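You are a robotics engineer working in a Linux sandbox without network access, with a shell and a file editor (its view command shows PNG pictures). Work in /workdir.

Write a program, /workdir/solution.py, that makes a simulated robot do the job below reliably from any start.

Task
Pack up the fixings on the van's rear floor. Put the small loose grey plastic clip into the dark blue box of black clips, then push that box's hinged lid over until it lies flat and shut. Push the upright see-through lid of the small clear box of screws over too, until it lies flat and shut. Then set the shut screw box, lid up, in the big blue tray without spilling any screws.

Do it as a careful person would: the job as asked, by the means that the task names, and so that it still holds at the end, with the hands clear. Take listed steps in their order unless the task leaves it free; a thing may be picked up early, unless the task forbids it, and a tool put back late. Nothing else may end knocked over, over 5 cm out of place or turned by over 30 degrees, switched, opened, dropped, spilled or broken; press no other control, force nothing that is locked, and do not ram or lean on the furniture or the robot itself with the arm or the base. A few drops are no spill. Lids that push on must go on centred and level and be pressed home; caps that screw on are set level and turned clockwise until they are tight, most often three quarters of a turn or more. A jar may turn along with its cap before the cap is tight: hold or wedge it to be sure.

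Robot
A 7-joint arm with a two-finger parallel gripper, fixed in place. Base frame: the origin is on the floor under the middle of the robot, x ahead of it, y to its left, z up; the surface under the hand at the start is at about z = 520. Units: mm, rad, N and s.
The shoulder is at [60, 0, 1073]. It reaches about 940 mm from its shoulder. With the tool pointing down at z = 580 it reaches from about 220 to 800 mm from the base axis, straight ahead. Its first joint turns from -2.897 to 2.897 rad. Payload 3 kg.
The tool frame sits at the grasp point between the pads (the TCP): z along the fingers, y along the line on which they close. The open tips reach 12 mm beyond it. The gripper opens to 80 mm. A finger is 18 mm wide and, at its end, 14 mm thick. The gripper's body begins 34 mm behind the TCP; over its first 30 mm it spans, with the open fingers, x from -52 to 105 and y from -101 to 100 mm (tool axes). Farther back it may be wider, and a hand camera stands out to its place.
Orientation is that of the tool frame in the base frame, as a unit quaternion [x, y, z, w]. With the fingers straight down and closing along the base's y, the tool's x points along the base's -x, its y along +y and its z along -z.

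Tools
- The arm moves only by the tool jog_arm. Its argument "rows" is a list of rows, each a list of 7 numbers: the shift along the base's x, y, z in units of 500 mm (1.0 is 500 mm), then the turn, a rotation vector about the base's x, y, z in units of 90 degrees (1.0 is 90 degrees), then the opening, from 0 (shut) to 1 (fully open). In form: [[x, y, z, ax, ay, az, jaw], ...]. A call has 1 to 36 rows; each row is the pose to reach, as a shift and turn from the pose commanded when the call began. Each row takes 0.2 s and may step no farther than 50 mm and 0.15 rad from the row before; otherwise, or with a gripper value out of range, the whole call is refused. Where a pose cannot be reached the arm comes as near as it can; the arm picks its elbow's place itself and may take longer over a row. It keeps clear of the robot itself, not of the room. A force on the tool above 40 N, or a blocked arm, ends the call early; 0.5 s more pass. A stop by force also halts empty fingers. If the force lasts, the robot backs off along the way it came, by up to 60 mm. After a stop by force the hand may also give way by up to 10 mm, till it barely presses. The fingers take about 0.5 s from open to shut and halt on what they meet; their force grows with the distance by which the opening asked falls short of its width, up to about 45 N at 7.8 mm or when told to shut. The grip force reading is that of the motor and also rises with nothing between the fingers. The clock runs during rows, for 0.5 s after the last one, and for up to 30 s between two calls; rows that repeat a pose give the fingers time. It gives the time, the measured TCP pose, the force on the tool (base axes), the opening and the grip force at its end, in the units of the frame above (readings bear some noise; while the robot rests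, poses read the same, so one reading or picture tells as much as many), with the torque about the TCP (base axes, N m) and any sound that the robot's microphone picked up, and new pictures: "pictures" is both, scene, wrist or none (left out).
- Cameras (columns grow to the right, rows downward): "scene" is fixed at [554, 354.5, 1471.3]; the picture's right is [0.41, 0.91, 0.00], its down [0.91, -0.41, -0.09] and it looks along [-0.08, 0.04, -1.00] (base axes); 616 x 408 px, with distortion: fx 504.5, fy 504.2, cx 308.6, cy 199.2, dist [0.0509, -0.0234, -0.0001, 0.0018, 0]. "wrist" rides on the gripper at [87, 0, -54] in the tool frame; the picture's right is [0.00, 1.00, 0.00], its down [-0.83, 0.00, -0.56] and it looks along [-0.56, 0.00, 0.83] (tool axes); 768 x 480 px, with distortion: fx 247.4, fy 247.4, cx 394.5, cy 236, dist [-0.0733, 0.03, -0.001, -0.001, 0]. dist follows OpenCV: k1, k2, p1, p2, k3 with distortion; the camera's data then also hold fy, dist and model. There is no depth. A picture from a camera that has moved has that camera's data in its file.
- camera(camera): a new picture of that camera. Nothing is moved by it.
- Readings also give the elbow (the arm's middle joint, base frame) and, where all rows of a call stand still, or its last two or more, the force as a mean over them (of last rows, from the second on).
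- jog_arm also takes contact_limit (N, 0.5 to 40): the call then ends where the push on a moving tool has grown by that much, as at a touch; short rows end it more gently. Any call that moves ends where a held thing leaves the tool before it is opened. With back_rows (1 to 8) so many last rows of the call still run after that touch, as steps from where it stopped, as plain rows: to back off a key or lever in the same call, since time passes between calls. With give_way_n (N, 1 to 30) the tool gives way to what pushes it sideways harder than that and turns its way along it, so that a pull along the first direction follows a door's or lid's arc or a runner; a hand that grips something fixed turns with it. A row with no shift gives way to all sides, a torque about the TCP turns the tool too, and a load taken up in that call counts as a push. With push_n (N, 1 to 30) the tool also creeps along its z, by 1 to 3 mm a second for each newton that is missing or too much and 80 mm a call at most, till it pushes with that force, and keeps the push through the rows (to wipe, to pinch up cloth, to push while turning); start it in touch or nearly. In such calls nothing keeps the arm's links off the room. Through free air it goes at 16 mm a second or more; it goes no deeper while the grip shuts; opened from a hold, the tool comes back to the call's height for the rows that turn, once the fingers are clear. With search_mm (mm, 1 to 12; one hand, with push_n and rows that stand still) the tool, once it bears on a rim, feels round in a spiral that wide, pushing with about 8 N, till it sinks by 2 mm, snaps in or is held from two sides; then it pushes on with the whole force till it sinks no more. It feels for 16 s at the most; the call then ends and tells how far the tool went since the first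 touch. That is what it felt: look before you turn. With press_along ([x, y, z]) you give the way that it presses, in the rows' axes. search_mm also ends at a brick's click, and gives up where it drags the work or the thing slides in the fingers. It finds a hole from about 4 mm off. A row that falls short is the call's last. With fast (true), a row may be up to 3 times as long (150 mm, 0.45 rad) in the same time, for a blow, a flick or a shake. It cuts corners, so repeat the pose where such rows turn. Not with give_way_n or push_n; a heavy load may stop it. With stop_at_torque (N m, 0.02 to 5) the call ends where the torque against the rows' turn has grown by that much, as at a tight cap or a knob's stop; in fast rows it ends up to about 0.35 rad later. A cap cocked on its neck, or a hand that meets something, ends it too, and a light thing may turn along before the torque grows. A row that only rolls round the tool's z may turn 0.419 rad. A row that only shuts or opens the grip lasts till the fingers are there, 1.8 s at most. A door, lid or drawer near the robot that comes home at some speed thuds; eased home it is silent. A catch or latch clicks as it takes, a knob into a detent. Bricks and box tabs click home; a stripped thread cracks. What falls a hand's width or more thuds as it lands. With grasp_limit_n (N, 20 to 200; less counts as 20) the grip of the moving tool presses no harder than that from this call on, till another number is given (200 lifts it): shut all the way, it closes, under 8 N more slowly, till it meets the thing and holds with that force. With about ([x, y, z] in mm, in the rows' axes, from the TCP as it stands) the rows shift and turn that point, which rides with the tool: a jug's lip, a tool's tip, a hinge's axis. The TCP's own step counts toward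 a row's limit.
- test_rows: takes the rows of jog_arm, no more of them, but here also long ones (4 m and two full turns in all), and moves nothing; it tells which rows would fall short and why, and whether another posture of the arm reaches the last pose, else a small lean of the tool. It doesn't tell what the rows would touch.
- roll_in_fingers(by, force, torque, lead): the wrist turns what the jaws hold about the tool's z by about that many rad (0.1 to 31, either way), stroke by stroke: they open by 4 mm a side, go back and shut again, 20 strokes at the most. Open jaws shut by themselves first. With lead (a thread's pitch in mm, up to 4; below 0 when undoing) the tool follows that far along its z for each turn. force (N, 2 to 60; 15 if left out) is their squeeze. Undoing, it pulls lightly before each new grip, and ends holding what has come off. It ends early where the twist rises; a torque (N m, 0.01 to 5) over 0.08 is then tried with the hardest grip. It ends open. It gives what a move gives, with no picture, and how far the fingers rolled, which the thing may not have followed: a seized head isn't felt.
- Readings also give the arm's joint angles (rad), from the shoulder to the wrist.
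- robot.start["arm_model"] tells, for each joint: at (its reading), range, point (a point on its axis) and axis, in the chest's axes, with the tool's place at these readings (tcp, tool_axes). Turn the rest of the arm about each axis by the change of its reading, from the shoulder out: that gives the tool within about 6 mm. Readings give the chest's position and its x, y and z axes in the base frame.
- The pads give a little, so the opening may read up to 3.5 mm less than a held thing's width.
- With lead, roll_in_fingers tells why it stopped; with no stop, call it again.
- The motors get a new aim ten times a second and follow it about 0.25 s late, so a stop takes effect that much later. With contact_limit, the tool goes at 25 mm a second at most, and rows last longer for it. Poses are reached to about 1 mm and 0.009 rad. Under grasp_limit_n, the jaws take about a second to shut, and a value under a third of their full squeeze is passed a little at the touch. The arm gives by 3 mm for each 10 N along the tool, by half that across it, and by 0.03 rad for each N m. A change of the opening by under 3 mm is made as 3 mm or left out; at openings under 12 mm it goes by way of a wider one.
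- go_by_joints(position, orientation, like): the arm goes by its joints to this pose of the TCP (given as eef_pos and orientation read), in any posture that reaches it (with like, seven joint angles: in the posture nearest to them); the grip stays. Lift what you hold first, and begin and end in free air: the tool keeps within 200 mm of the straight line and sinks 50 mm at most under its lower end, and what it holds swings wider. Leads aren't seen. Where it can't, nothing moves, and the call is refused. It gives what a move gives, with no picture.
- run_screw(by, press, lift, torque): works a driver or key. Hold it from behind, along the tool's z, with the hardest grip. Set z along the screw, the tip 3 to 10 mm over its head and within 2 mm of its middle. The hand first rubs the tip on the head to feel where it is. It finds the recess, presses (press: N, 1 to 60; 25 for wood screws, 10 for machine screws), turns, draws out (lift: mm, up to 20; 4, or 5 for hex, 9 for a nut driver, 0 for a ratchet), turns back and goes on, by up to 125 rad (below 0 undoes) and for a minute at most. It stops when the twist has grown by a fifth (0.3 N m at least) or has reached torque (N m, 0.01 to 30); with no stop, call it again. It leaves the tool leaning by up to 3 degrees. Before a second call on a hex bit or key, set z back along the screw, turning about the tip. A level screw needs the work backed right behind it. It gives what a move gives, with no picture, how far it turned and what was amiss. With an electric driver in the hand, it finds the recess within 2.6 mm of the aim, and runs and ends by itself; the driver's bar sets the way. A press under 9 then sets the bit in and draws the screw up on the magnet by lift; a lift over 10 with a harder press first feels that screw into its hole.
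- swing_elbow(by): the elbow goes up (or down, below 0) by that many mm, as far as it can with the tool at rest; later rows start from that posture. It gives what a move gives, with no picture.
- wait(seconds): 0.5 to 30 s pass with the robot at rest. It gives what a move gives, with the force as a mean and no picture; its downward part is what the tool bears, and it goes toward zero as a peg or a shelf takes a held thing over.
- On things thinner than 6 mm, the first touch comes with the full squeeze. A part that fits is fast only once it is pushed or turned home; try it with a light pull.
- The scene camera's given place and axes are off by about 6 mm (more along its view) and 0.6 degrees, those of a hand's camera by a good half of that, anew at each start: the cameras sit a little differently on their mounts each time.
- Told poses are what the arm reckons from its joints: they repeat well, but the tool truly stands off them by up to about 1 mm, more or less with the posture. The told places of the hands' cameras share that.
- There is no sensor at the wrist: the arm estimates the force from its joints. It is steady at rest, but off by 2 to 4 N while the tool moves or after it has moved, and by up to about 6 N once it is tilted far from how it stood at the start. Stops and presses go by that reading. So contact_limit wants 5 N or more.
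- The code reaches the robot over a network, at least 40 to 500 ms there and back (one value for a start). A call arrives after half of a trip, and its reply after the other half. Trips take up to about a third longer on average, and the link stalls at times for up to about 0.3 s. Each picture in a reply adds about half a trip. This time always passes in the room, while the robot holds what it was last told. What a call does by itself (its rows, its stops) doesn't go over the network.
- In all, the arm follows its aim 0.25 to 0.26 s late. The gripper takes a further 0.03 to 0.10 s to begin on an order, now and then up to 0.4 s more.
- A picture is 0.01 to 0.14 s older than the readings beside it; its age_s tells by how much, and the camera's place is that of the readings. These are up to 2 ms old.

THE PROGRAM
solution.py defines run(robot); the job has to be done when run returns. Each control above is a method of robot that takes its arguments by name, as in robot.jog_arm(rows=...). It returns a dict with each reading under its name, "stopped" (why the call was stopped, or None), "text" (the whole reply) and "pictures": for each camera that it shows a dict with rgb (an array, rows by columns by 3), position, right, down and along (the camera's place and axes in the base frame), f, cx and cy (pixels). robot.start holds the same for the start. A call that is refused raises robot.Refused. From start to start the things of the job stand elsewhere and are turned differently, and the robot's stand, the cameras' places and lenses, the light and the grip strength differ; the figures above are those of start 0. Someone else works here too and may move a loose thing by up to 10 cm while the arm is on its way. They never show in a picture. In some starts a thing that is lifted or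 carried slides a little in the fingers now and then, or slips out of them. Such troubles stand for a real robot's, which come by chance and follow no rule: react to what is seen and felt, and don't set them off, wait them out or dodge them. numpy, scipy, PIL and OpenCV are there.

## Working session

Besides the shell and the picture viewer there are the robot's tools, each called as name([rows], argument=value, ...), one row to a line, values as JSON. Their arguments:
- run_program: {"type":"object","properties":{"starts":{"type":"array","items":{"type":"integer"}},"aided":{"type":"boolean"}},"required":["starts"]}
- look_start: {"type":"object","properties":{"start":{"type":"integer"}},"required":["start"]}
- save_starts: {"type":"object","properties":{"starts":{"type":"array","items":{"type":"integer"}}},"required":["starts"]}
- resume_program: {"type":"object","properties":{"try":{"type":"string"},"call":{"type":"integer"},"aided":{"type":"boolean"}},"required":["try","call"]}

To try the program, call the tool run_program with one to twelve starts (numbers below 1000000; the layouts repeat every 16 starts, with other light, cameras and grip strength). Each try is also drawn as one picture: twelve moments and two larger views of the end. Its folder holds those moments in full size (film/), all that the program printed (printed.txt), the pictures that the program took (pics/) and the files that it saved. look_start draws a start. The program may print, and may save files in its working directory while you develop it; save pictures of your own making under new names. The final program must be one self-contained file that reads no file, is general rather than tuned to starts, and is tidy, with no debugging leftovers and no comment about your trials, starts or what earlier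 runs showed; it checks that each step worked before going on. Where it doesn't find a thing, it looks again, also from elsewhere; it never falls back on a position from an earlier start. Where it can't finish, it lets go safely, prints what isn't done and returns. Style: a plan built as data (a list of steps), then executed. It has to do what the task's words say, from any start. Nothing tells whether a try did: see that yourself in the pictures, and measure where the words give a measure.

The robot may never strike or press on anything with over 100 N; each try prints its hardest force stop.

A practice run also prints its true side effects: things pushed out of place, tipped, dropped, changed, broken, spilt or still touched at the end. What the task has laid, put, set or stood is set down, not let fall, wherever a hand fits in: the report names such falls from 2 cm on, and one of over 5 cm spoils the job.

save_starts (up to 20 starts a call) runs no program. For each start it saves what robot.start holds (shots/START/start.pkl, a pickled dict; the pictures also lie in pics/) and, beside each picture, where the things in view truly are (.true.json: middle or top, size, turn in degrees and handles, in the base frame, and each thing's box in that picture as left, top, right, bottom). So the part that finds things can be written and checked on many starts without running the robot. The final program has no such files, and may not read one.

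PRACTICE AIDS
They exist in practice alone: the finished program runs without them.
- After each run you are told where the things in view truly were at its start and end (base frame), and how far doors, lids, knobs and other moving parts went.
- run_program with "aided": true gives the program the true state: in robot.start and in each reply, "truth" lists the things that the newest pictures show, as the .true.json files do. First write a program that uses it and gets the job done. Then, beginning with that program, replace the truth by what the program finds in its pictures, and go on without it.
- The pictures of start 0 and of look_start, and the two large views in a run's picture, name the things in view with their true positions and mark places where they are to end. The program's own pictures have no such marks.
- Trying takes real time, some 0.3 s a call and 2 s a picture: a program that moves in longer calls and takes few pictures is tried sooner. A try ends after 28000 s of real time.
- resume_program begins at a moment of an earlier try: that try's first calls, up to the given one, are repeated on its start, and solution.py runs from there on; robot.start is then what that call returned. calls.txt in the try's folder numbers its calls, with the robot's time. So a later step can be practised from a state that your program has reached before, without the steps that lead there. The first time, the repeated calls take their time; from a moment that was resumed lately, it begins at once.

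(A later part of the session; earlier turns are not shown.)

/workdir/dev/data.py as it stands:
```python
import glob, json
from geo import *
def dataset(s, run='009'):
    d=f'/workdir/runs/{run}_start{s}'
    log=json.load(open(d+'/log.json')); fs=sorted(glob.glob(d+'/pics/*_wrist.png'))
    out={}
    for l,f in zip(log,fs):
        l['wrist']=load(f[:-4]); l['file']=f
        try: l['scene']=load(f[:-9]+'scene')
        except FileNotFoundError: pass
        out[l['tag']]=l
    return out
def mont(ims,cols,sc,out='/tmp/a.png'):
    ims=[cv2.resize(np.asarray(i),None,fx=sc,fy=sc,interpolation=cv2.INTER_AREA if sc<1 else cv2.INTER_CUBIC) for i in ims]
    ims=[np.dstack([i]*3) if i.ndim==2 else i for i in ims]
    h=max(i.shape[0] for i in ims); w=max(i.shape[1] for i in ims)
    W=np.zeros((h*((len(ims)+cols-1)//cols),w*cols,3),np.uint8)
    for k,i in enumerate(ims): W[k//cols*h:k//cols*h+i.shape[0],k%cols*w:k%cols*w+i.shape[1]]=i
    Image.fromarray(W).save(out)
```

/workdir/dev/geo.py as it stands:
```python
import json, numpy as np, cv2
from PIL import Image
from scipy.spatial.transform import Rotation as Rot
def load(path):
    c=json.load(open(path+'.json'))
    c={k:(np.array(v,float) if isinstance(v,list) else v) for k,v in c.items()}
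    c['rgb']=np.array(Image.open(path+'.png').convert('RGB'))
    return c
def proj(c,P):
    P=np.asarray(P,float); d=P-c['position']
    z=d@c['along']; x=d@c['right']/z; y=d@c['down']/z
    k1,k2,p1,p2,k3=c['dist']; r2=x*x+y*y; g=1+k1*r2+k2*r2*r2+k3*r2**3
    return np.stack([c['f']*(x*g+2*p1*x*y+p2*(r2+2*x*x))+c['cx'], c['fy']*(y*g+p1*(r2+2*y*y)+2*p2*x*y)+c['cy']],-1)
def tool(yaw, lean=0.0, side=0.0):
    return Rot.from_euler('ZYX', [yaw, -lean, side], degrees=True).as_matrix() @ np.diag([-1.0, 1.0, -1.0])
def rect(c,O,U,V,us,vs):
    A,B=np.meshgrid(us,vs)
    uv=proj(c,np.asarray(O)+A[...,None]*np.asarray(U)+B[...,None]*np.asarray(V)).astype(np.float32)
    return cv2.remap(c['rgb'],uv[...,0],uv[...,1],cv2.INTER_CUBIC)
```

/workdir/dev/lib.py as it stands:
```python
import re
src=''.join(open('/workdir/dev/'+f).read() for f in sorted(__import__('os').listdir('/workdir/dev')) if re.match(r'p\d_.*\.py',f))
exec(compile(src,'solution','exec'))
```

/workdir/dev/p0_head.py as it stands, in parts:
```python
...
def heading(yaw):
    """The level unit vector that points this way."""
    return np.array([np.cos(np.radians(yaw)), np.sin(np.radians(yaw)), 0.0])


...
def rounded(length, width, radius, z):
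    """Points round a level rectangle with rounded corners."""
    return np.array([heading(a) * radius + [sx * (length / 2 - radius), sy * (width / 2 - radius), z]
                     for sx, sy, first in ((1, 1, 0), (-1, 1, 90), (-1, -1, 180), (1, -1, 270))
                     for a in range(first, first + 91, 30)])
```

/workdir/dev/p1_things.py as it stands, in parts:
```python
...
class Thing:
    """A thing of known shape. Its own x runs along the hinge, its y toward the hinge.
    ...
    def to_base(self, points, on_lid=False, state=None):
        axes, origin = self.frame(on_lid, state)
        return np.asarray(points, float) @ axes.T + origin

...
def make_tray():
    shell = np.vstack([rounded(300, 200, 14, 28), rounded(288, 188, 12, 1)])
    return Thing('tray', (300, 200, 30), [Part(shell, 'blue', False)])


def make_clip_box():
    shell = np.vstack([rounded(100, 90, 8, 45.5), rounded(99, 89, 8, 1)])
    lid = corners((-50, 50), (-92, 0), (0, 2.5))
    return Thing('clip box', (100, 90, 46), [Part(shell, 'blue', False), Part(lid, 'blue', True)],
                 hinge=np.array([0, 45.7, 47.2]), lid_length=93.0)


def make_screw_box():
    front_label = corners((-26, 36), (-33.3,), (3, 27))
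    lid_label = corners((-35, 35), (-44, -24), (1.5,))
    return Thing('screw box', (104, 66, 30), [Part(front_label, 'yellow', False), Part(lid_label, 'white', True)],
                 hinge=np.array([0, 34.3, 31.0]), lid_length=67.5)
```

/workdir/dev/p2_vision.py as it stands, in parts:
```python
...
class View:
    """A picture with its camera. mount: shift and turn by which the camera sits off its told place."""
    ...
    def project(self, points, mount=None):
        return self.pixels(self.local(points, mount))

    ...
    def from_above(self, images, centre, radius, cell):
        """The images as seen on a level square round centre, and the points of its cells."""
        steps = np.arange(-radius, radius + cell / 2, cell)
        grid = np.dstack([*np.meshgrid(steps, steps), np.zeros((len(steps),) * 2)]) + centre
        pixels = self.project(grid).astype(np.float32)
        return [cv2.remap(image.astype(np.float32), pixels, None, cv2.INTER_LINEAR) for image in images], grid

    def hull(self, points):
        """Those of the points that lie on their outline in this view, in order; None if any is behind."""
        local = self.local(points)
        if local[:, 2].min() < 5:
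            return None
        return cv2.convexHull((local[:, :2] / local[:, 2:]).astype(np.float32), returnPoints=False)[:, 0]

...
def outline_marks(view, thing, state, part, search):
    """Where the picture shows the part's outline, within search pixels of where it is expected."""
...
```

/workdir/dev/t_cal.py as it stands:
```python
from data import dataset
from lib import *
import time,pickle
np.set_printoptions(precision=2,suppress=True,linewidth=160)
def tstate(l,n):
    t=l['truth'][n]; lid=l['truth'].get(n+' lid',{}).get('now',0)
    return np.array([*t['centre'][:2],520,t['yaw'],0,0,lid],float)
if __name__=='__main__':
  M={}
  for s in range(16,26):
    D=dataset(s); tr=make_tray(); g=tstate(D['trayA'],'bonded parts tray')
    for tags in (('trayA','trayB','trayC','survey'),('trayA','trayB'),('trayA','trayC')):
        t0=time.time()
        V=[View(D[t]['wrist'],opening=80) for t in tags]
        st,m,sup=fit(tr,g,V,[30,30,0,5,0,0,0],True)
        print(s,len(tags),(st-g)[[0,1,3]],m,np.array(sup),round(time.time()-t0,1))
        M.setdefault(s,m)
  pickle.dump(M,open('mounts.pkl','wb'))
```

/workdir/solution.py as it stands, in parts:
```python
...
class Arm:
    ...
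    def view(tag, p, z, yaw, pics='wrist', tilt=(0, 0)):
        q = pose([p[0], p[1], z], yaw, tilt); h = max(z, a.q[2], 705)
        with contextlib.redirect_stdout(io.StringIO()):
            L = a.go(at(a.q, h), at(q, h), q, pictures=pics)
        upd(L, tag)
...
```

```bash
cd /workdir; cat solution.py; cat runs/006_start4/solution.py; cat dev/feas.py
```

```text
import numpy as np
from scipy.spatial.transform import Rotation as Rot
UP = np.array([0, 0, 1.0])
def heading(deg):
    return np.array([np.cos(np.radians(deg)), np.sin(np.radians(deg)), 0.0])
def orient(yaw, tilt):
    lean = Rot.from_rotvec([tilt[1], -tilt[0], 0], degrees=True)
    return (lean * Rot.from_euler('z', yaw, degrees=True)).as_matrix() @ np.diag([-1.0, 1.0, -1.0])
def pose(p, yaw, tilt=(0, 0), w=80):
    return np.array([*p, yaw, tilt[0], tilt[1], w], float)
def rot(q):
    return orient(q[3], q[4:6])
def up(q, d):
    q = q.copy(); q[2] += d; return q
def at(q, z):
    q = q.copy(); q[2] = z; return q
def wide(q, w):
    q = q.copy(); q[6] = w; return q
class Arm:
    def __init__(s, robot, yaw=0):
        s.r = robot; s.last = robot.start
        s.q = pose([0, 0, 0], yaw, w=s.last['grip_width']); s.sync()
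    def sync(s):
        R = Rot.from_quat(s.last['orientation']).as_matrix(); z = R[:, 2]
        t = z[:2] / max(np.hypot(*z[:2]), 1e-9) * np.degrees(np.arccos(np.clip(-z[2], -1, 1)))
        F = orient(0, t).T @ R
        yaw = -np.degrees(np.arctan2(F[1, 0], F[0, 0]))
        yaw = s.q[3] + (yaw - s.q[3] + 180) % 360 - 180
        s.q = pose(s.last['eef_pos'], yaw, t, s.q[6])
    def go(s, *qs, step=40, hold=2, tag='', **kw):
        way = []; a = s.q
        for b in qs:
            d = b - a
            n = int(max(1, np.ceil(np.linalg.norm(d[:3]) / step), np.ceil(np.linalg.norm(d[3:6]) / 7.5)))
            way += [a + d * k / n for k in range(1, n + 1)]; a = b
        way += [a] * hold
        while way:
            part, way = way[:36], way[36:]
            R0 = rot(s.q)
            rows = [[float(v) for v in (*((q[:3] - s.q[:3]) / 500), *(Rot.from_matrix(rot(q) @ R0.T).as_rotvec() / (np.pi / 2)), np.clip(q[6] / 80, 0, 1))] for q in part]
            k = dict(kw)
            if way: k.pop('pictures', None)
            s.last = s.r.jog_arm(rows=rows, **k); s.q = part[-1]
            if s.last['stopped']:
                s.sync(); break
        L = s.last
        print(tag, np.round(a[:3], 1), '->', L['eef_pos'], 'F', L['ft_force'], 'w', L['grip_width'], L['gripper_force'], 'q', np.round(L['joint angles'], 2), [l[:90] for l in L['text'].split('\n') if not l.startswith(('clock', 'eef', 'orien', 'ft_', 'torque', 'grip', 'joint', 'elbow', 'chest', 'mean'))])
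        if 'pictures' in kw:
            print('    ', [(t['name'], t.get('now') if 'now' in t else (t['centre'], t['yaw'], t['tilt'])) for t in L.get('truth', []) if t['name'] in ('curtain clip', 'clip box', 'clip box lid', 'screw box', 'screw box lid')])
        return L
def run(robot):
    import json, io, contextlib
    a = Arm(robot); T = {}; log = []
    def upd(L, tag):
        for t in L['truth']:
            n = t['name']
            if n in ('screw', 'trim clip'): continue
            if n == 'bonded parts tray': t = dict(t, centre=t.get('top', t.get('centre'))[:2] + [535])
            if n in T and np.linalg.norm(np.subtract(T[n]['centre'], t['centre'])) > 2.5:
                print('MOVED', tag, L['clock'], n, T[n]['centre'], T[n].get('yaw'), '->', t['centre'], t.get('yaw'), t.get('now'))
            T[n] = t
        log.append(dict(tag=tag, pos=L['eef_pos'], quat=L['orientation'], cam=[float(v) for v in L['pictures']['wrist']['position']], truth=dict(T)))
    def view(tag, p, z, yaw, pics='wrist', tilt=(0, 0)):
        q = pose([p[0], p[1], z], yaw, tilt); h = max(z, a.q[2], 705)
        with contextlib.redirect_stdout(io.StringIO()):
            L = a.go(at(a.q, h), at(q, h), q, pictures=pics)
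        upd(L, tag)
    upd(robot.start, 'start')
    C = lambda n: np.array(T[n]['centre'], float)
    t = C('bonded parts tray'); rad = np.degrees(np.arctan2(t[1], t[0] - 60)); ty = T['bonded parts tray']['yaw'] + 90
    view('trayA', t + heading(ty) * 0, 790, ty)
    view('trayB', t, 790, ty + 150)
    view('trayC', t, 740, ty + 75)
    m = (C('clip box') + C('screw box')) / 2
    view('survey', m - heading(ty) * 20, 780, ty, 'both')
    view('cbox', C('clip box') - heading(ty) * 10, 705, T['clip box']['yaw'] + 90)
    view('sbox', C('screw box') - heading(T['screw box']['yaw'] + 90) * 20, 680, T['screw box']['yaw'] + 90)
    view('clipA', C('curtain clip') + heading(ty) * 10, 705, ty)
    view('clipB', C('curtain clip'), 640, ty - 90)
    view('clipC', C('curtain clip'), 590, ty - 90)
    view('end', m - heading(ty) * 20, 780, ty, 'both')
    json.dump(log, open('log.json', 'w'))
import numpy as np
from scipy.spatial.transform import Rotation as Rot
UP = np.array([0, 0, 1.0])
def heading(deg):
    return np.array([np.cos(np.radians(deg)), np.sin(np.radians(deg)), 0.0])
def orient(yaw, tilt):
    lean = Rot.from_rotvec([tilt[1], -tilt[0], 0], degrees=True)
    return (lean * Rot.from_euler('z', yaw, degrees=True)).as_matrix() @ np.diag([-1.0, 1.0, -1.0])
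def pose(p, yaw, tilt=(0, 0), w=80):
    return np.array([*p, yaw, tilt[0], tilt[1], w], float)
def rot(q):
    return orient(q[3], q[4:6])
def up(q, d):
    q = q.copy(); q[2] += d; return q
def at(q, z):
    q = q.copy(); q[2] = z; return q
def wide(q, w):
    q = q.copy(); q[6] = w; return q
class Arm:
    def __init__(s, robot, yaw=0):
        s.r = robot; s.last = robot.start
        s.q = pose([0, 0, 0], yaw, w=s.last['grip_width']); s.sync()
    def sync(s):
        R = Rot.from_quat(s.last['orientation']).as_matrix(); z = R[:, 2]
        t = z[:2] / max(np.hypot(*z[:2]), 1e-9) * np.degrees(np.arccos(np.clip(-z[2], -1, 1)))
        F = orient(0, t).T @ R
        yaw = -np.degrees(np.arctan2(F[1, 0], F[0, 0]))
        yaw = s.q[3] + (yaw - s.q[3] + 180) % 360 - 180
        s.q = pose(s.last['eef_pos'], yaw, t, s.q[6])
    def go(s, *qs, step=40, hold=2, tag='', **kw):
        way = []; a = s.q
        for b in qs:
            d = b - a
            n = int(max(1, np.ceil(np.linalg.norm(d[:3]) / step), np.ceil(np.linalg.norm(d[3:6]) / 7.5)))
            way += [a + d * k / n for k in range(1, n + 1)]; a = b
        way += [a] * hold
        while way:
            part, way = way[:36], way[36:]
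            R0 = rot(s.q)
            rows = [[float(v) for v in (*((q[:3] - s.q[:3]) / 500), *(Rot.from_matrix(rot(q) @ R0.T).as_rotvec() / (np.pi / 2)), np.clip(q[6] / 80, 0, 1))] for q in part]
            k = dict(kw)
            if way: k.pop('pictures', None)
            s.last = s.r.jog_arm(rows=rows, **k); s.q = part[-1]
            if s.last['stopped']:
                s.sync(); break
        L = s.last
        print(tag, np.round(a[:3], 1), '->', L['eef_pos'], 'F', L['ft_force'], 'w', L['grip_width'], L['gripper_force'], 'q', np.round(L['joint angles'], 2), [l[:90] for l in L['text'].split('\n') if not l.startswith(('clock', 'eef', 'orien', 'ft_', 'torque', 'grip', 'joint', 'elbow', 'chest', 'mean'))])
        if 'pictures' in kw:
            print('    ', [(t['name'], t.get('now') if 'now' in t else (t['centre'], t['yaw'], t['tilt'])) for t in L.get('truth', []) if t['name'] in ('curtain clip', 'clip box', 'clip box lid', 'screw box', 'screw box lid')])
        return L
def shut(a, T, name, L, s, yaw, tilt):
    t = T[name]; e = heading(t['yaw']); b = heading(t['yaw'] + 90); piv = np.array(T[name + ' lid']['pivot'])
    R = orient(yaw, tilt); sg = np.sign(R[:, 1] @ b)
    off = R @ [0, sg * 40, 12.3]
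    def q(phi, gap=1.5):
        l = -b * np.cos(np.radians(phi)) + UP * np.sin(np.radians(phi)); n = b * np.sin(np.radians(phi)) + UP * np.cos(np.radians(phi))
        return pose(piv + e * s + l * (L - 16) + n * gap - off, yaw, tilt, 80)
    p0 = T[name + ' lid']['now']
    q0 = q(p0, 18)
    a.go(at(a.q, 710), at(q0, 710), q0, pictures='both', tag='behind')
    for lo, hi in ((p0, 80), (80, 50), (50, 25), (25, 10)):
        a.go(*[q(f) for f in np.linspace(lo, hi, 6)], step=8, pictures='both', tag=f'sweep {hi}')
    a.go(up(a.q, 40), pictures='both', tag='off')
    q1 = pose(piv - b * (L - 12) + UP * 13.5, yaw, (0, 0) if name == 'clip box' else tilt, 0)
    a.go(up(q1, 30), up(q1, 12), tag='over')
    a.go(up(q1, -4), step=1, contact_limit=6, tag='touch', pictures='both')
    for k in range(4):
        a.go(up(a.q, -1.2), step=1, tag='press', pictures='wrist')
    a.go(up(a.q, 60), pictures='both', tag='off')


def run(robot):
    a = Arm(robot)
    T = {t['name']: t for t in robot.start['truth']}
    c = np.array(T['curtain clip']['centre']); cy = T['curtain clip']['yaw'] + 90
    yaw = cy + 122; tilt = -28 * heading(yaw)[:2]; R = orient(yaw, tilt)
    low = R @ [9.5, 0, 12.3]; low2 = R @ [-9.5, 0, 12.3]
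    if low2[2] < low[2]: low = low2
    p = c + heading(cy) * 2.5 - low + heading(yaw) * 2; p[2] = 520 - low[2]
    g = pose(p, yaw, tilt, 40)
    a.go(at(g, 730), pictures='both')
    a.go(up(g, 30), pictures='wrist')
    a.go(up(g, 5), pictures='wrist')
    a.go(up(g, -4), step=1, contact_limit=5, tag='floor')
    a.go(up(a.q, 0.7), tag='backoff')
    a.go(wide(a.q, 0), hold=5, grasp_limit_n=20, pictures='wrist', tag='grip')
    a.go(up(a.q, 20), step=10, pictures='wrist', tag='lift')
    cb = T['clip box']; b = heading(cb['yaw'] + 90)
    d = pose(np.array(cb['centre']) - b * 12, cb['yaw'] + 90, (0, 0), 0)
    a.go(at(a.q, 700), at(d, 700), at(d, 600), pictures='both', tag='over box')
    a.go(at(d, 562), step=15, pictures='wrist', tag='in box')
    a.go(wide(a.q, 38), hold=4, pictures='wrist', tag='release')
    a.go(at(a.q, 620), pictures='both', tag='out')
    rad = heading(np.degrees(np.arctan2(c[1], c[0] - 60)))[:2]
    shut(a, T, 'clip box', 93.5, 0, cb['yaw'] + 180, 6 * rad)
    sb = T['screw box']
    shut(a, T, 'screw box', 67, -15, sb['yaw'], 12 * heading(sb['yaw'])[:2])
    T.update({t['name']: t for t in a.last['truth']}); sb = T['screw box']
    e = heading(sb['yaw'])
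    g = pose(np.array(sb['centre']) - e * 18 + UP * 6, sb['yaw'], 15 * e[:2], 80)
    a.go(at(wide(a.q, 80), 620), at(g, 620), pictures='both')
    a.go(g, step=15, pictures='both')
    a.go(wide(g, 0), hold=5, grasp_limit_n=40, pictures='both', tag='grip')
    a.go(up(a.q, 42), step=10, pictures='both', tag='lift')
    tr = T['bonded parts tray']; tc = np.array(tr.get('top', tr.get('centre')))
    d = a.q.copy(); d[:2] = tc[:2] - e[:2] * 18
    a.go(d, step=20, pictures='both', tag='carry')
    a.go(at(d, g[2] + 8), step=10)
    a.go(at(d, g[2] - 2), step=1, contact_limit=5, tag='set')
    a.go(wide(a.q, 80), hold=4)
    a.go(up(a.q, 120), pictures='both')
import json, numpy as np, itertools
from geo import *
def margin(p, R):
    S = np.array([60, 0, 1073.0]); z = R[:, 2]
    F = p - 207 * z
    d = S - F; r = d - (d @ z) * z
    W = F + 88 * r / np.linalg.norm(r) - S
    w = np.array([np.hypot(*W[:2]), W[2]])
    low = 1.72788 + np.arctan2(82.5, 316) - np.pi / 2
    a = min(low, np.arctan2(-w[1], w[0]))
    E = 326.6 * np.array([np.cos(a), -np.sin(a)])
    return 392.8 - np.linalg.norm(w - E)
def shell(lo,hi,st=6):
    ax=[np.linspace(a,b,max(2,int(np.ceil((b-a)/st))+1)) for a,b in zip(lo,hi)]
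    P=np.stack(np.meshgrid(*ax,indexing='ij'),-1).reshape(-1,3)
    return P[((P==lo)|(P==hi)).any(1)]
body=np.vstack([shell([-21,-101,-70],[21,101,-34]),shell([-31,-103,-128],[31,103,-70],10),shell([-53,-18,-90],[-29,18,-45]),shell([73,-15,-84],[106,15,-47]),shell([25,-10,-95],[80,10,-68])])
def fingers(w):
    f=np.vstack([shell([-9.5,0,-12],[9.5,14,12.3],4),shell([-10.5,5,-34],[10.5,26,-12],5)])+[0,w/2,0]
    return np.vstack([f,f*[1,-1,1]])
def sd(P,box):
    c,A,h=box; q=np.abs((P-c)@A)-h
    return np.linalg.norm(np.maximum(q,0),axis=-1)+np.minimum(q.max(-1),0)
def Rz(d): return Rot.from_euler('z',d,degrees=True).as_matrix()
def world(s):
    T={t['name']:t for t in json.load(open(f'../shots/{s}/pics/000_scene.true.json'))['things']}
    B={}
    for n,L in (('clip box',93.5),('screw box',67)):
        t=T[n]; A=Rz(t['yaw']); B[n]=(np.array(t['centre']),A,np.array(t['size'])/2)
        l=T[n+' lid']; a=np.radians(l['now']); d=-A[:,1]*np.cos(a)+A[:,2]*np.sin(a)
        B[n+' lid']=(np.array(l['pivot'])+d*L/2,np.stack([A[:,0],d,np.cross(A[:,0],d)],1),np.array([t['size'][0]/2,L/2,1.5]))
    t=T['bonded parts tray']; c=np.array(t.get('top',t.get('centre'))); c[2]=535
    B['tray']=(c,Rz(t['yaw']),np.array([150,100,15]))
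    return T,B
if __name__=='__main__':
  for s in (0,1,2,4):
    T,B=world(s); c=np.array(T['curtain clip']['centre']); rad=np.degrees(np.arctan2(c[1],c[0]-60)); cy=T['curtain clip']['yaw']+90
    print('== start',s,'radial',round(rad),'clip axis',cy)
    for dy in range(-90,271,15):
        res=[]
        for lean in range(-35,36,5):
          for side in (-6,-3,0,3,6):
            R=tool(cy+dy,lean,side)
            F=fingers(36)@R.T; tip=R@[0,0,12.3]
            p=c-tip; 
            if lean: p=c-R@[np.sign(lean)*6,0,12.3]
            p[2]=520.5-(fingers(20)@R.T)[:,2].min()
            m=margin(p,R)
            if m<2: continue
            P=np.vstack([F,body@R.T])+p
            d={k:sd(P,b).min() for k,b in B.items()}; k=min(d,key=d.get)
            res.append((min(d[k],15)-abs(side)*1.5-abs(lean)*.1,lean,side,round(m,1),round(d[k],1),k))
        if res: print('  dyaw',dy,max(res)[1:])
    del B['screw box lid']; sb=B.pop('screw box'); del B['clip box lid']; c=sb[0]; A=sb[1]; yaw=T['screw box']['yaw']
    sb=(c+[0,0,1],A,sb[2]+[0,0,1])
    for flip in (0,180):
      for off in (0,10,20,30):
        res=[]
        for lean in range(0,41,5):
          for side in (-10,-5,0,5,10):
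           for z in (536,540,544):
            R=tool(yaw,lean,side)@Rz(flip); p=c-A[:,0]*off; p[2]=z
            m=margin(p,R)
            P=np.vstack([fingers(80),body])@R.T+p
            d={k:sd(P,b).min() for k,b in B.items()}; d['own']=sd(body@R.T+p,sb).min(); d['floor']=P[:,2].min()-520+3; k=min(d,key=d.get)
            res.append((min(d[k],8)+min(m,6)*2-abs(side)*.5-abs(lean)*.05-(z-536)*.2,lean,side,z,round(m,1),round(d[k],1),k))
        print('  box flip',flip,'off',off,max(res)[1:])
```

```bash
cd /workdir/dev; cat > t_ov.py <<'E'
from data import dataset,mont
from lib import *
from t_cal import tstate
import sys
s=int(sys.argv[1]); D=dataset(s); tr=make_tray(); g=tstate(D['trayA'],'bonded parts tray')
print(D['trayA']['truth']['bonded parts tray'])
ims=[]
for t in ('trayA','trayB','trayC','survey'):
    v=View(D[t]['wrist'],opening=80); im=D[t]['wrist']['rgb'].copy()
    for z,c in ((30,(255,0,0)),(0,(0,255,0))):
        ring=rounded(300,200,1,z); ring=np.linspace(ring,np.roll(ring,-1,0),30,axis=1).reshape(-1,3)
        for p in v.project(tr.to_base(ring,False,g)):
            if 0<=p[0]<767 and 0<=p[1]<479: im[int(round(p[1])),int(round(p[0]))]=c
    ims.append(im)
mont(ims,2,1.2)
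E
rm -f /tmp/a.png; python t_ov.py 16
```

```text
{'name': 'bonded parts tray', 'centre': [403.0, 460.0, 535], 'size': [300.0, 200.0, 30.0], 'yaw': -45.0, 'tilt': 0, 'foot_top_z': [520.0, 550.0]}
```

View /tmp/a.png

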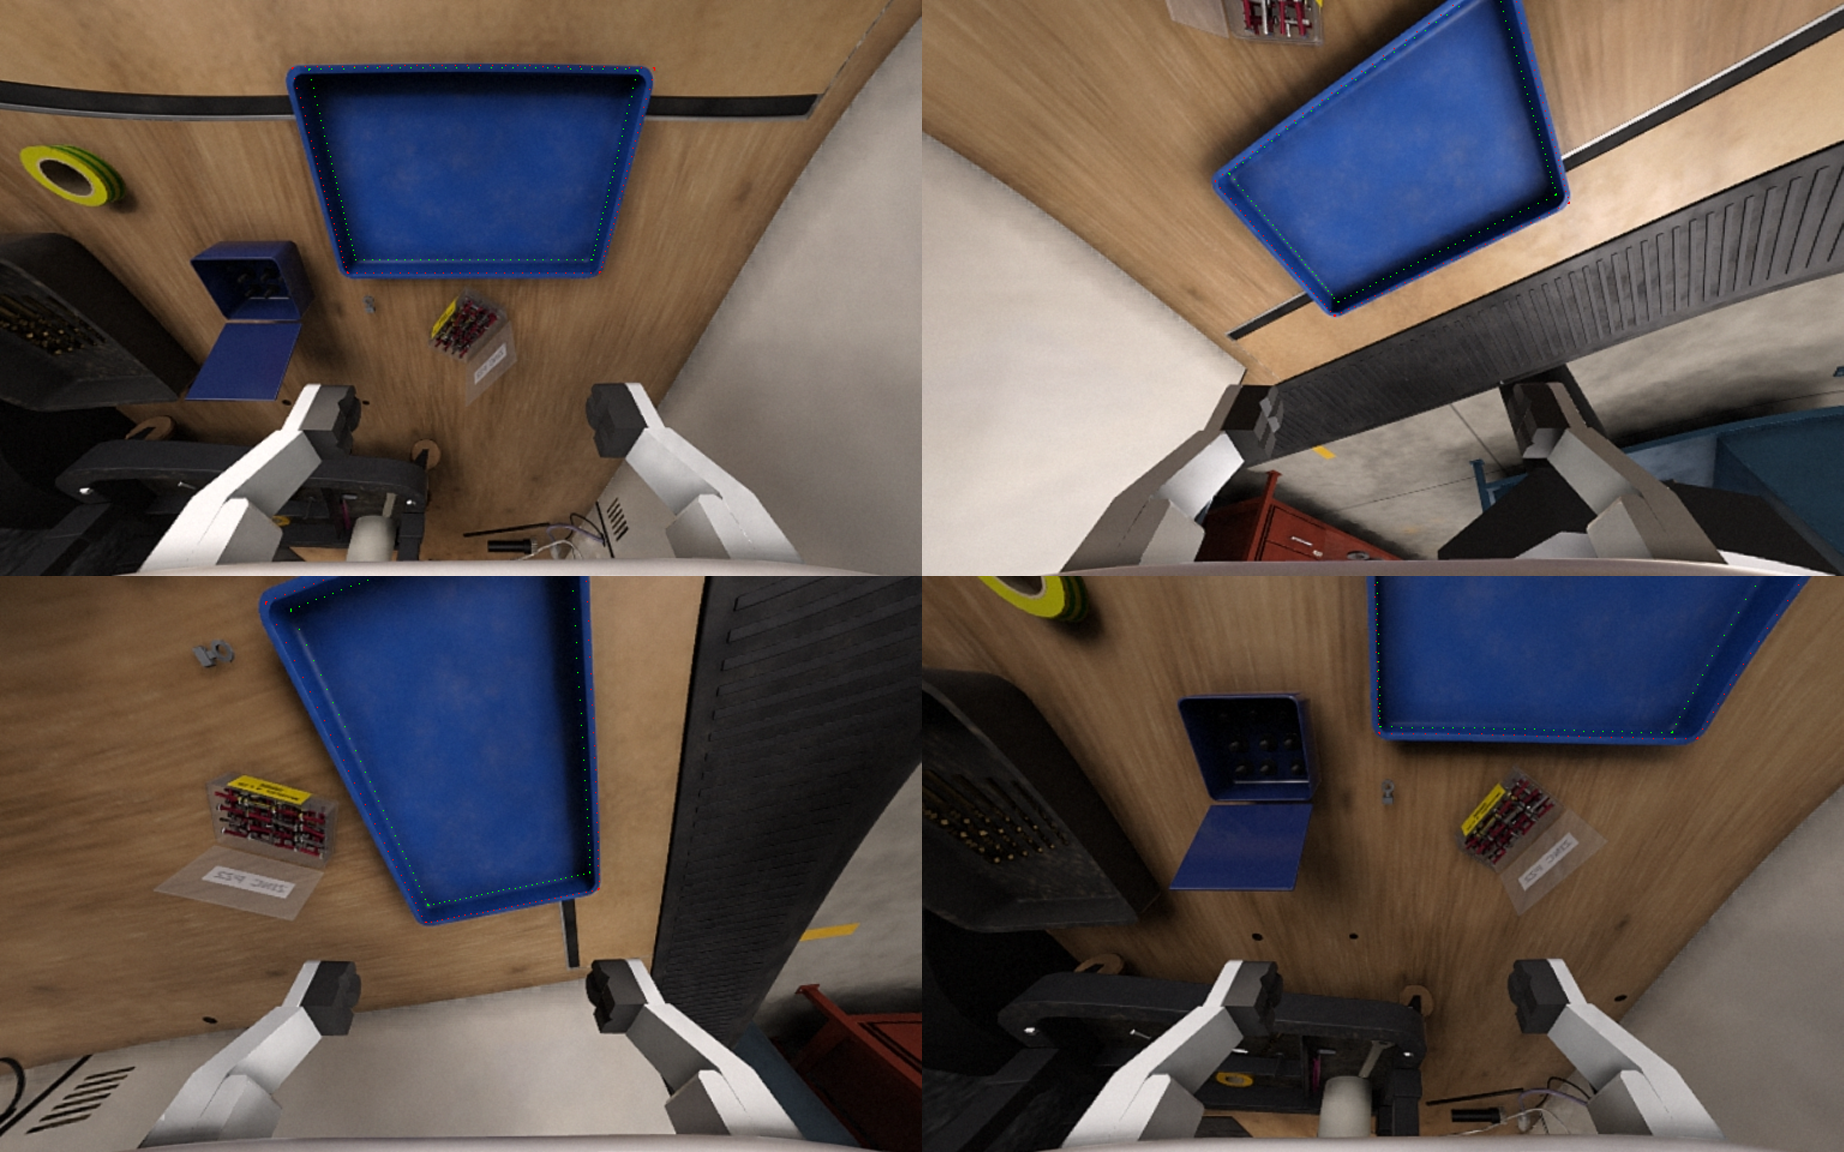

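```bash
cd /workdir/dev; cat > t_shape.py <<'E'
from data import dataset,mont
from lib import *
from t_cal import tstate
import pickle
np.set_printoptions(precision=2,suppress=True,linewidth=160)
S=list(range(16,26)); tags=('trayA','trayB','trayC','survey','cbox','sbox','clipA')
DS={s:dataset(s) for s in S}
V={s:[View(DS[s][t]['wrist'],opening=80) for t in tags] for s in S}
G={s:tstate(DS[s]['trayA'],'bonded parts tray') for s in S}
def shape(p): return np.vstack([rounded(p[0],p[1],12,p[2]),rounded(p[0],p[1],12,p[3]),rounded(p[4],p[5],10,0.5)])
p=np.array([306,206,30,27,298,198.]); M={s:np.zeros(6) for s in S}
for search in (10,6,4,3,3):
    tr=make_tray(); tr.parts=[Part(shape(p),'blue',False)]
    F=[]
    for s in S:
        for t,v in zip(tags,V[s]):
            v.mount=M[s]; m=outline_marks(v,tr,G[s],tr.parts[0],search)
            if m and len(m.points): F.append((s,m,t))
    p0=p.copy()
    def adj(P,q):
        P=P.copy(); top=np.abs(P[:,2]-p0[2])<.01; mid=np.abs(P[:,2]-p0[3])<.01; low=P[:,2]<.6
        up=top|mid
        P[up,0]*=q[0]/p0[0]; P[up,1]*=q[1]/p0[1]; P[top,2]=q[2]; P[mid,2]=q[3]; P[low,0]*=q[4]/p0[4]; P[low,1]*=q[5]/p0[5]
        return P
    def res(x,raw=False):
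        q=x[:6]; out=[]
        for s,m,t in F:
            mo=x[6+6*S.index(s):][:6]
            out.append(((m.view.project(tr.to_base(adj(m.points,q),False,G[s]),mo)-m.pixels)*m.normals).sum(1))
        if raw: return out
        return np.concatenate(out+[(x[6:].reshape(-1,6)/[3,3,3,.4,.4,.4]).ravel()*.5,(q-p0)*.1])
    r=least_squares(res,np.r_[p,np.concatenate([M[s] for s in S])],loss='cauchy',f_scale=search/4,max_nfev=10)
    p=r.x[:6]; M={s:r.x[6+6*i:12+6*i] for i,s in enumerate(S)}
    print(search,p,np.median(np.abs(r.fun)))
for s in S: print(s,M[s],[ (t,round(float(np.sqrt(np.mean(o**2))),2)) for (ss,m,t),o in zip(F,res(r.x,True)) if ss==s])
pickle.dump(M,open('mounts.pkl','wb'))
E
time python t_shape.py
```

```text
10 [305.97 206.15  29.96  27.01 296.58 197.53] 0.5469950724829394
6 [305.84 206.04  23.07  22.79 300.95 198.14] 0.3439426621400258
4 [305.81 206.02  20.64  21.75 303.26 198.67] 0.329587539717645
3 [305.77 205.99  21.16  20.75 303.17 198.43] 0.31303592727140384
3 [305.77 205.99  26.97  27.41 297.3  195.84] 0.307575336877625
16 [ 0.59 -7.98  4.67 -0.45  0.35  0.21] [('trayA', 0.54), ('trayB', 1.65), ('trayC', 0.41), ('survey', 0.34), ('cbox', 0.53), ('sbox', 0.51), ('clipA', 0.35)]
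17 [-1.66 -2.43  2.55 -0.19  0.18  0.02] [('trayA', 0.51), ('trayB', 1.55), ('trayC', 0.85), ('survey', 0.5), ('cbox', 0.62), ('sbox', 0.54), ('clipA', 0.62)]
18 [ 3.29 -1.11  1.53 -0.34 -0.14  0.01] [('trayA', 0.46), ('trayB', 1.4), ('trayC', 0.51), ('survey', 0.36), ('cbox', 0.52), ('sbox', 0.33), ('clipA', 0.38)]
19 [ 2.26 -4.7  -1.05 -0.36 -0.12  0.44] [('trayA', 0.52), ('trayB', 0.91), ('trayC', 0.62), ('survey', 0.55), ('cbox', 0.65), ('sbox', 0.33), ('clipA', 0.79)]
20 [-3.24  1.49  5.42  0.11  0.03 -0.37] [('trayA', 0.33), ('trayB', 0.77), ('trayC', 0.29), ('survey', 0.34), ('cbox', 0.56), ('sbox', 0.44), ('clipA', 0.68)]
21 [-0.95 -1.04 -0.67  0.28 -0.14  0.09] [('trayA', 0.26), ('trayB', 0.24), ('trayC', 0.31), ('survey', 0.3), ('cbox', 0.46), ('sbox', 0.32), ('clipA', 0.45)]
22 [ 2.79 -4.83 -0.8  -0.26 -0.11 -0.46] [('trayA', 0.64), ('trayB', 1.3), ('trayC', 0.38), ('survey', 0.9), ('cbox', 0.91), ('sbox', 0.19), ('clipA', 0.52)]
23 [-2.4  -1.48  5.47  0.05 -0.02 -0.35] [('trayA', 0.59), ('trayB', 1.1), ('trayC', 0.54), ('survey', 0.42), ('cbox', 0.72), ('sbox', 0.55), ('clipA', 0.52)]
24 [ 2.14  1.5   6.04 -0.01  0.26 -0.15] [('trayA', 0.43), ('trayB', 0.59), ('trayC', 0.37), ('survey', 0.3), ('cbox', 0.46), ('sbox', 0.41), ('clipA', 0.42)]
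25 [-0.55 -1.76  3.63  0.05  0.06  0.24] [('trayA', 0.47), ('trayB', 0.39), ('trayC', 0.32), ('survey', 0.48), ('cbox', 0.7), ('sbox', 0.22), ('clipA', 0.64)]
real	0m31.873s
user	0m37.378s
sys	0m1.147s
```

```bash
cd /workdir/dev; python - <<'E'
import re
s=open('p1_things.py').read()
s=s.replace("""    shell = np.vstack([rounded(300, 200, 14, 28), rounded(288, 188, 12, 1)])
    return Thing('tray', (300, 200, 30),""","""    shell = np.vstack([rounded(306, 206, 12, 30), rounded(306, 206, 12, 28), rounded(298, 198, 10, 0.5)])
    return Thing('tray', (306, 206, 30),""")
open('p1_things.py','w').write(s)
E
python t_cal.py
cat > t_ov2.py <<'E'
from data import dataset,mont
from lib import *
from t_cal import tstate
import sys,pickle
M=pickle.load(open('mounts.pkl','rb'))
ims=[]
for s in range(16,26):
  D=dataset(s)
  for t in ('clipA','clipB','clipC'):
    v=View(D[t]['wrist'],M[s],opening=80); c=D[t]['truth']['curtain clip']; ctr=np.array([*c['centre'][:2],523.])
    (r,g,b),grid=v.from_above(np.moveaxis(v.rgb,2,0),ctr,22,0.25)
    im=np.clip(np.dstack([r,g,b])*1.8,0,255).astype(np.uint8).copy()
    a=heading(c['yaw']+90)[:2]; e=heading(c['yaw'])[:2]
    cv2.polylines(im,[np.int32([88+4*(a*i*13+e*j*7) for i,j in ((1,1),(1,-1),(-1,-1),(-1,1))])],True,(255,0,0),1)
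    ims.append(im)
mont(ims,9,1)
E
rm -f /tmp/a.png; python t_ov2.py
```

```text
16 4 [ 1.62  0.34 -0.01] [-0.45 -4.27  3.33 -0.19  0.35  0.23] [0.97] 0.3
16 2 [1.64 0.35 0.03] [-0.07 -4.05  3.4  -0.14  0.32  0.16] [0.99] 0.2
16 2 [1.74 0.06 0.  ] [ 0.2  -4.29  3.37 -0.16  0.24  0.14] [0.98] 0.2
17 4 [ 2.06 -0.04  0.06] [-3.57  1.22  1.76 -0.05  0.39  0.07] [0.97] 0.3
17 2 [ 2.05  0.04 -0.11] [-3.    1.34  1.83 -0.03  0.24  0.21] [0.98] 0.1
17 2 [ 1.95  0.02 -0.13] [-2.81  1.25  1.84 -0.03  0.21  0.2 ] [0.97] 0.1
18 4 [1.15 0.71 0.08] [ 2.28  2.82  0.2  -0.05 -0.07 -0.01] [0.98] 0.3
18 2 [1.14 0.74 0.16] [ 2.58  3.19  0.23  0.   -0.07 -0.11] [0.98] 0.1
18 2 [1.12 0.59 0.15] [ 2.34  2.73  0.2  -0.05 -0.06 -0.09] [0.97] 0.2
19 4 [ 1.03 -0.65 -0.05] [ 1.82 -2.75 -3.26 -0.3  -0.16  0.48] [0.97] 0.3
19 2 [ 1.13 -0.7   0.47] [ 1.79 -2.05 -3.14 -0.17  0.05 -0.  ] [0.99] 0.1
19 2 [ 0.91 -1.02  0.45] [ 1.21 -3.16 -3.53 -0.31  0.11  0.04] [0.98] 0.1
20 4 [-0.68  0.61  0.04] [-3.37  3.67  2.62  0.15  0.1  -0.33] [0.96] 0.3
20 2 [-0.66  0.63 -0.31] [-2.42  3.69  2.65  0.16 -0.15 -0.06] [0.98] 0.1
20 2 [-0.67  0.46 -0.31] [-2.79  3.77  2.62  0.19 -0.12 -0.04] [0.97] 0.2
21 4 [-0.12  0.11 -0.  ] [-1.4  -0.15 -3.51  0.13 -0.06  0.12] [0.97] 0.2
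21 2 [-0.01  0.04  0.11] [-1.08  0.49 -3.4   0.25 -0.05 -0.01] [0.98] 0.1
21 2 [-0.05 -0.17  0.07] [-1.26 -0.36 -3.55  0.13 -0.05  0.01] [0.97] 0.1
22 4 [-0.51  1.66  0.06] [ 0.75 -2.36 -3.22 -0.27  0.2  -0.36] [0.98] 0.3
22 2 [-0.47  1.67 -0.29] [ 2.16 -1.94 -3.06 -0.18 -0.09 -0.13] [0.99] 0.1
22 2 [-0.38  1.2  -0.3 ] [ 2.14 -2.6  -3.36 -0.27 -0.15 -0.14] [0.97] 0.1
23 4 [-0.6 -1.1  0.2] [-1.57 -0.    2.37  0.08 -0.03 -0.54] [0.97] 0.3
23 2 [-0.62 -1.06 -0.27] [-1.18  0.07  2.46  0.09 -0.26 -0.12] [0.99] 0.2
23 2 [-0.8  -1.11 -0.29] [-0.6  -0.34  2.11  0.03 -0.32 -0.16] [0.98] 0.1
24 4 [-0.7  -0.24  0.02] [ 2.13  2.27  3.04 -0.16  0.35 -0.17] [0.98] 0.3
24 2 [-0.67 -0.26 -0.26] [ 3.16  2.34  2.86 -0.16  0.12  0.02] [0.98] 0.1
24 2 [-0.98 -0.64 -0.28] [ 3.42  1.59  2.62 -0.21  0.08 -0.  ] [0.97] 0.1
25 4 [ 0.18 -0.67  0.05] [-0.11  0.29  1.21  0.14  0.04  0.16] [0.98] 0.3
25 2 [ 0.23 -0.68  0.17] [-0.14  0.43  1.24  0.17  0.09  0.07] [0.99] 0.1
25 2 [ 0.06 -0.86  0.16] [-0.27  0.13  0.95  0.14  0.11  0.08] [0.97] 0.1
```

View /tmp/a.png

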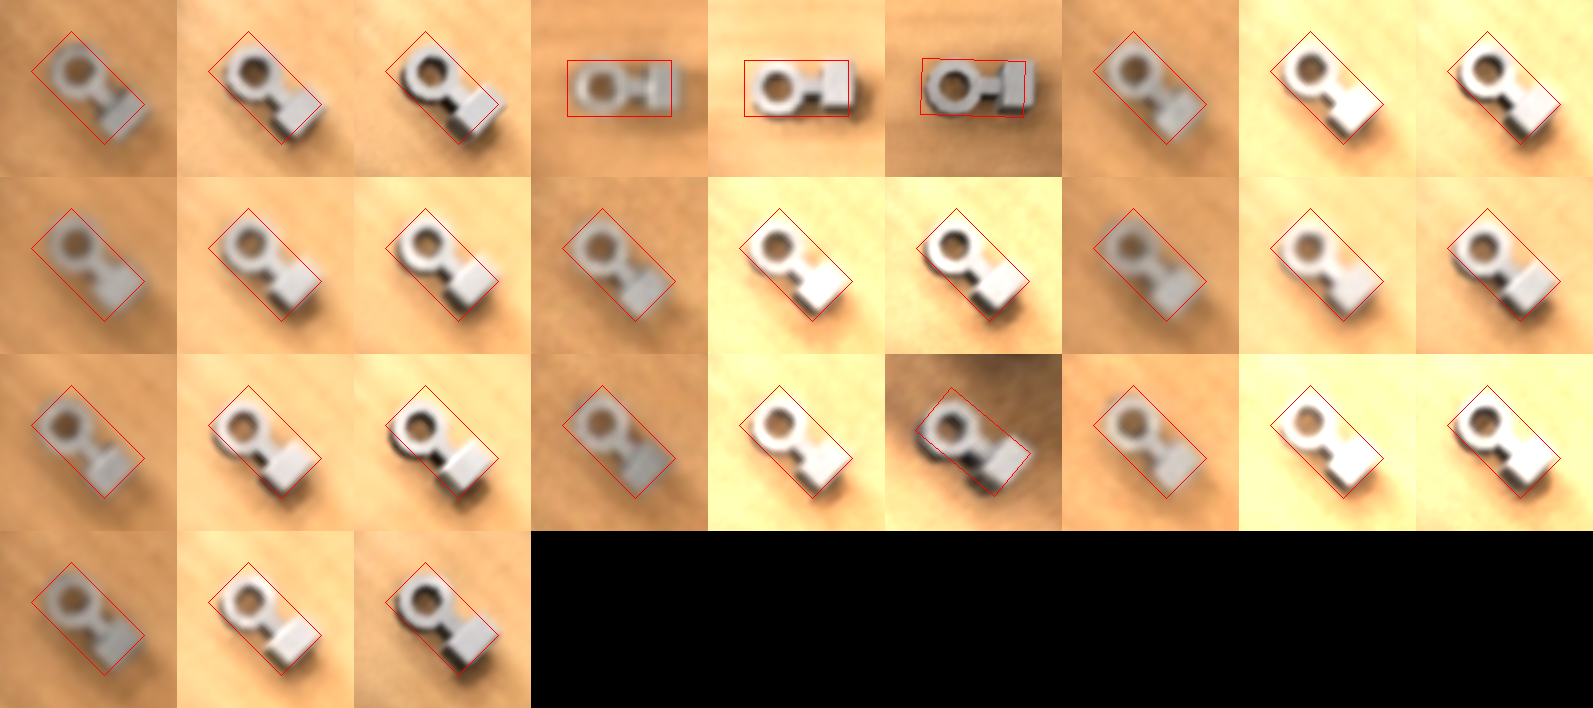

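```bash
cd /workdir/dev; cat > t_box.py <<'E'
from data import dataset,mont
from lib import *
from t_cal import tstate
import sys,pickle
np.set_printoptions(precision=1,suppress=True,linewidth=160)
M=pickle.load(open('mounts.pkl','rb'))
def crop(im,px,m=25,size=300):
    lo=px.min(0)-m; hi=px.max(0)+m; c=(lo+hi)/2; r=(hi-lo).max()/2; k=size/2/r
    A=np.array([[k,0,size/2-k*c[0]],[0,k,size/2-k*c[1]]])
    return cv2.warpAffine(im,A,(size,size),flags=cv2.INTER_CUBIC),A
def draw(v,th,st,gain=1.6,size=300):
    P=[th.to_base(p.points,p.on_lid,st) for p in th.parts]
    im,A=crop(np.clip(v.rgb*gain,0,255).astype(np.uint8),v.project(np.vstack(P)),size=size)
    for p in P:
        ring=p[v.hull(p)]; ring=np.linspace(ring,np.roll(ring,-1,0),10,axis=1).reshape(-1,3)
        for q in v.project(ring)@A[:,:2].T+A[:,2]: cv2.circle(im,(int(round(q[0])),int(round(q[1]))),0,(0,255,0),1)
    return im
if __name__=='__main__':
  ims=[]
  for s in range(16,26):
    D=dataset(s)
    tr=make_tray(); g=tstate(D['trayA'],'bonded parts tray'); off=fit(tr,g,[View(D[t]['wrist'],M[s],80) for t in ('trayA','trayB')],[30,30,0,5,0,0,0])[0]-g; off[3]=0
    for n,th,tags in (('clip box',make_clip_box(),('trayA','survey','cbox','clipA')),('screw box',make_screw_box(),('trayA','survey','sbox','clipA'))):
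      out=[]
      for t in tags:
        v=View(D[t]['wrist'],M[s],opening=80); g=tstate(D[t],n)+off
        st,_,sup=fit(th,g,[v],[15,15,0,8,0,0,15]); out.append(f'{(st-g)[[0,1,3,6]]}{np.round(sup,1)}')
        if s in (16,21,23): ims.append(draw(v,th,g,size=230))
      print(s,n[:2],*out)
  mont(ims,8,1)
E
rm -f /tmp/a.png; python t_box.py
```

```text
16 cl [ 1.9  1.5 -1.1  0.8][0.2 0.9] [ 0.9  0.1 -0.4  1.3][0.7 1. ] [ 1.8  1.8 -0.1 -0.5][0.7 0.6] [ 0.6 -1.5 -0.3  4. ][0.4 0.6]
16 sc [ 0.2  0.6 -0.5  1.5][1. 1.] [-0.5  0.9 -0.4  0.8][1. 1.] [-0.6  0.7 -0.5  1.1][1. 1.] [-0.5  0.8 -0.4  0.9][1. 1.]
17 cl [ 1.4 -0.1 -1.1  2.8][0.4 1. ] [ 1.2 -0.9 -0.3  1.5][0.7 1. ] [ 3.2 -0.3  0.1 -0.3][0.7 0.6] [-0.1 -1.8 -0.4  3.5][0.4 0.7]
17 sc [-0.4  0.4 -0.5  1.4][1. 1.] [-0.   0.4 -0.3  0.9][1. 1.] [-0.3  0.8 -0.3  1.2][1. 1.] [-0.6  0.6 -0.4  1. ][1. 1.]
18 cl [ 1.   0.8 -1.5  3.2][0.4 1. ] [ 0.7 -0.2 -0.3  1.8][0.7 1. ] [ 2.2  2.2 -0.  -0.2][0.7 0.6] [ 1.  -1.3 -0.5  3.5][0.4 0.7]
18 sc [-1.1 -0.3 -0.5  1.8][1. 1.] [-1.5 -0.  -0.3  0.9][1. 1.] [-1.4 -0.3 -0.4  1.2][1. 1.] [-1.7 -0.  -0.4  1. ][1. 1.]
19 cl [ 0.2  0.9 -1.3  1.4][0.4 0.8] [ 0.2  0.2 -0.4  0.8][0.6 1. ] [ 1.5  1.7 -0.2  1.2][0.7 1. ] [ 0.5 -1.7 -0.2  3.3][0.4 0.6]
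19 sc [ 0.3 -0.  -1.1  1.6][1. 1.] [-0.5  0.4 -0.5  0.9][1. 1.] [-0.5  0.6 -0.7  0.8][1. 1.] [-0.4  0.7 -0.6  1. ][1. 1.]
20 cl [ 1.7  0.5 -1.5  3.4][0.4 1. ] [ 1.4  0.  -0.6  1.9][0.7 1. ] [ 3.2  2.2  0.  -0. ][0.7 0.6] [ 2.3 -1.3 -0.2  3.3][0.4 0.8]
20 sc [-0.1 -0.5 -0.5  1.6][1. 1.] [-0.5  0.  -0.3  0.9][1. 1.] [-0.9  0.1 -0.4  0.9][1. 1.] [-0.7  0.3 -0.4  1. ][1. 1.]
21 cl [ 2.7  2.6 -1.8  0.2][0.2 0.8] [-0.1  0.3 -0.5  1.1][0.6 1. ] [ 1.5  1.5 -0.1  0.8][0.7 1. ] [ 0.2 -1.7 -0.   3.4][0.4 0.7]
21 sc [ 0.4  0.6 -0.8  1.9][1. 1.] [-0.9  0.7 -0.5  1. ][1. 1.] [-0.8  0.8 -0.4  0.8][1. 1.] [-1.1  0.6 -0.5  0.9][1. 1.]
22 cl [ 0.4  0.7 -1.1  2.5][0.5 1. ] [ 0.8  0.9 -0.3  0.8][0.6 0.9] [ 2.2  1.8 -0.   0.5][0.7 0.7] [ 0.9 -1.6 -0.2  3. ][0.4 0.8]
22 sc [ 0.1 -0.5 -0.6  1.3][1. 1.] [-0.4 -0.1 -0.4  0.6][1. 1.] [-0.4 -0.5 -0.5  1.2][1. 1.] [-0.6 -0.5 -0.5  0.7][1. 1.]
23 cl [ 0.7  1.4 -0.8  2.3][0.4 0.9] [ 0.8  0.7 -0.2  1.8][0.7 1. ] [2.1 2.6 0.1 0.2][0.7 0.7] [ 1.4 -0.1 -0.4  3.3][0.4 0.7]
23 sc [-0.9  0.7 -0.6  1.2][1. 1.] [-0.8  1.2 -0.3  0.7][1. 1.] [-0.6  1.  -0.4  1. ][1. 1.] [-0.7  1.6 -0.4  0.8][1. 1.]
24 cl [-0.8  0.9 -0.8  1.4][0.4 0.9] [-0.1  0.3 -0.4  1.3][0.6 0.9] [ 1.8  1.8 -0.1  0.7][0.7 1. ] [ 1.7 -1.9 -0.1  2.8][0.4 0.8]
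24 sc [-0.4 -0.8 -0.6  1.2][1. 1.] [-0.5 -0.3 -0.5  0.6][1. 1.] [-0.1 -0.5 -0.5  0.9][1. 1.] [-0.2 -0.4 -0.6  0.9][1. 1.]
25 cl [ 0.5  0.7 -1.2  2.3][0.4 1. ] [ 0.3  0.2 -0.3  1.4][0.6 1. ] [ 1.8  2.3 -0.1  0.1][0.7 0.7] [ 1.  -1.1 -0.2  3.4][0.4 0.7]
25 sc [ 0.1  0.5 -0.5  1.5][1. 1.] [-0.5  1.  -0.4  0.9][1. 1.] [-0.6  0.6 -0.5  0.9][1. 1.] [-0.5  1.3 -0.4  1.1][1. 1.]
```

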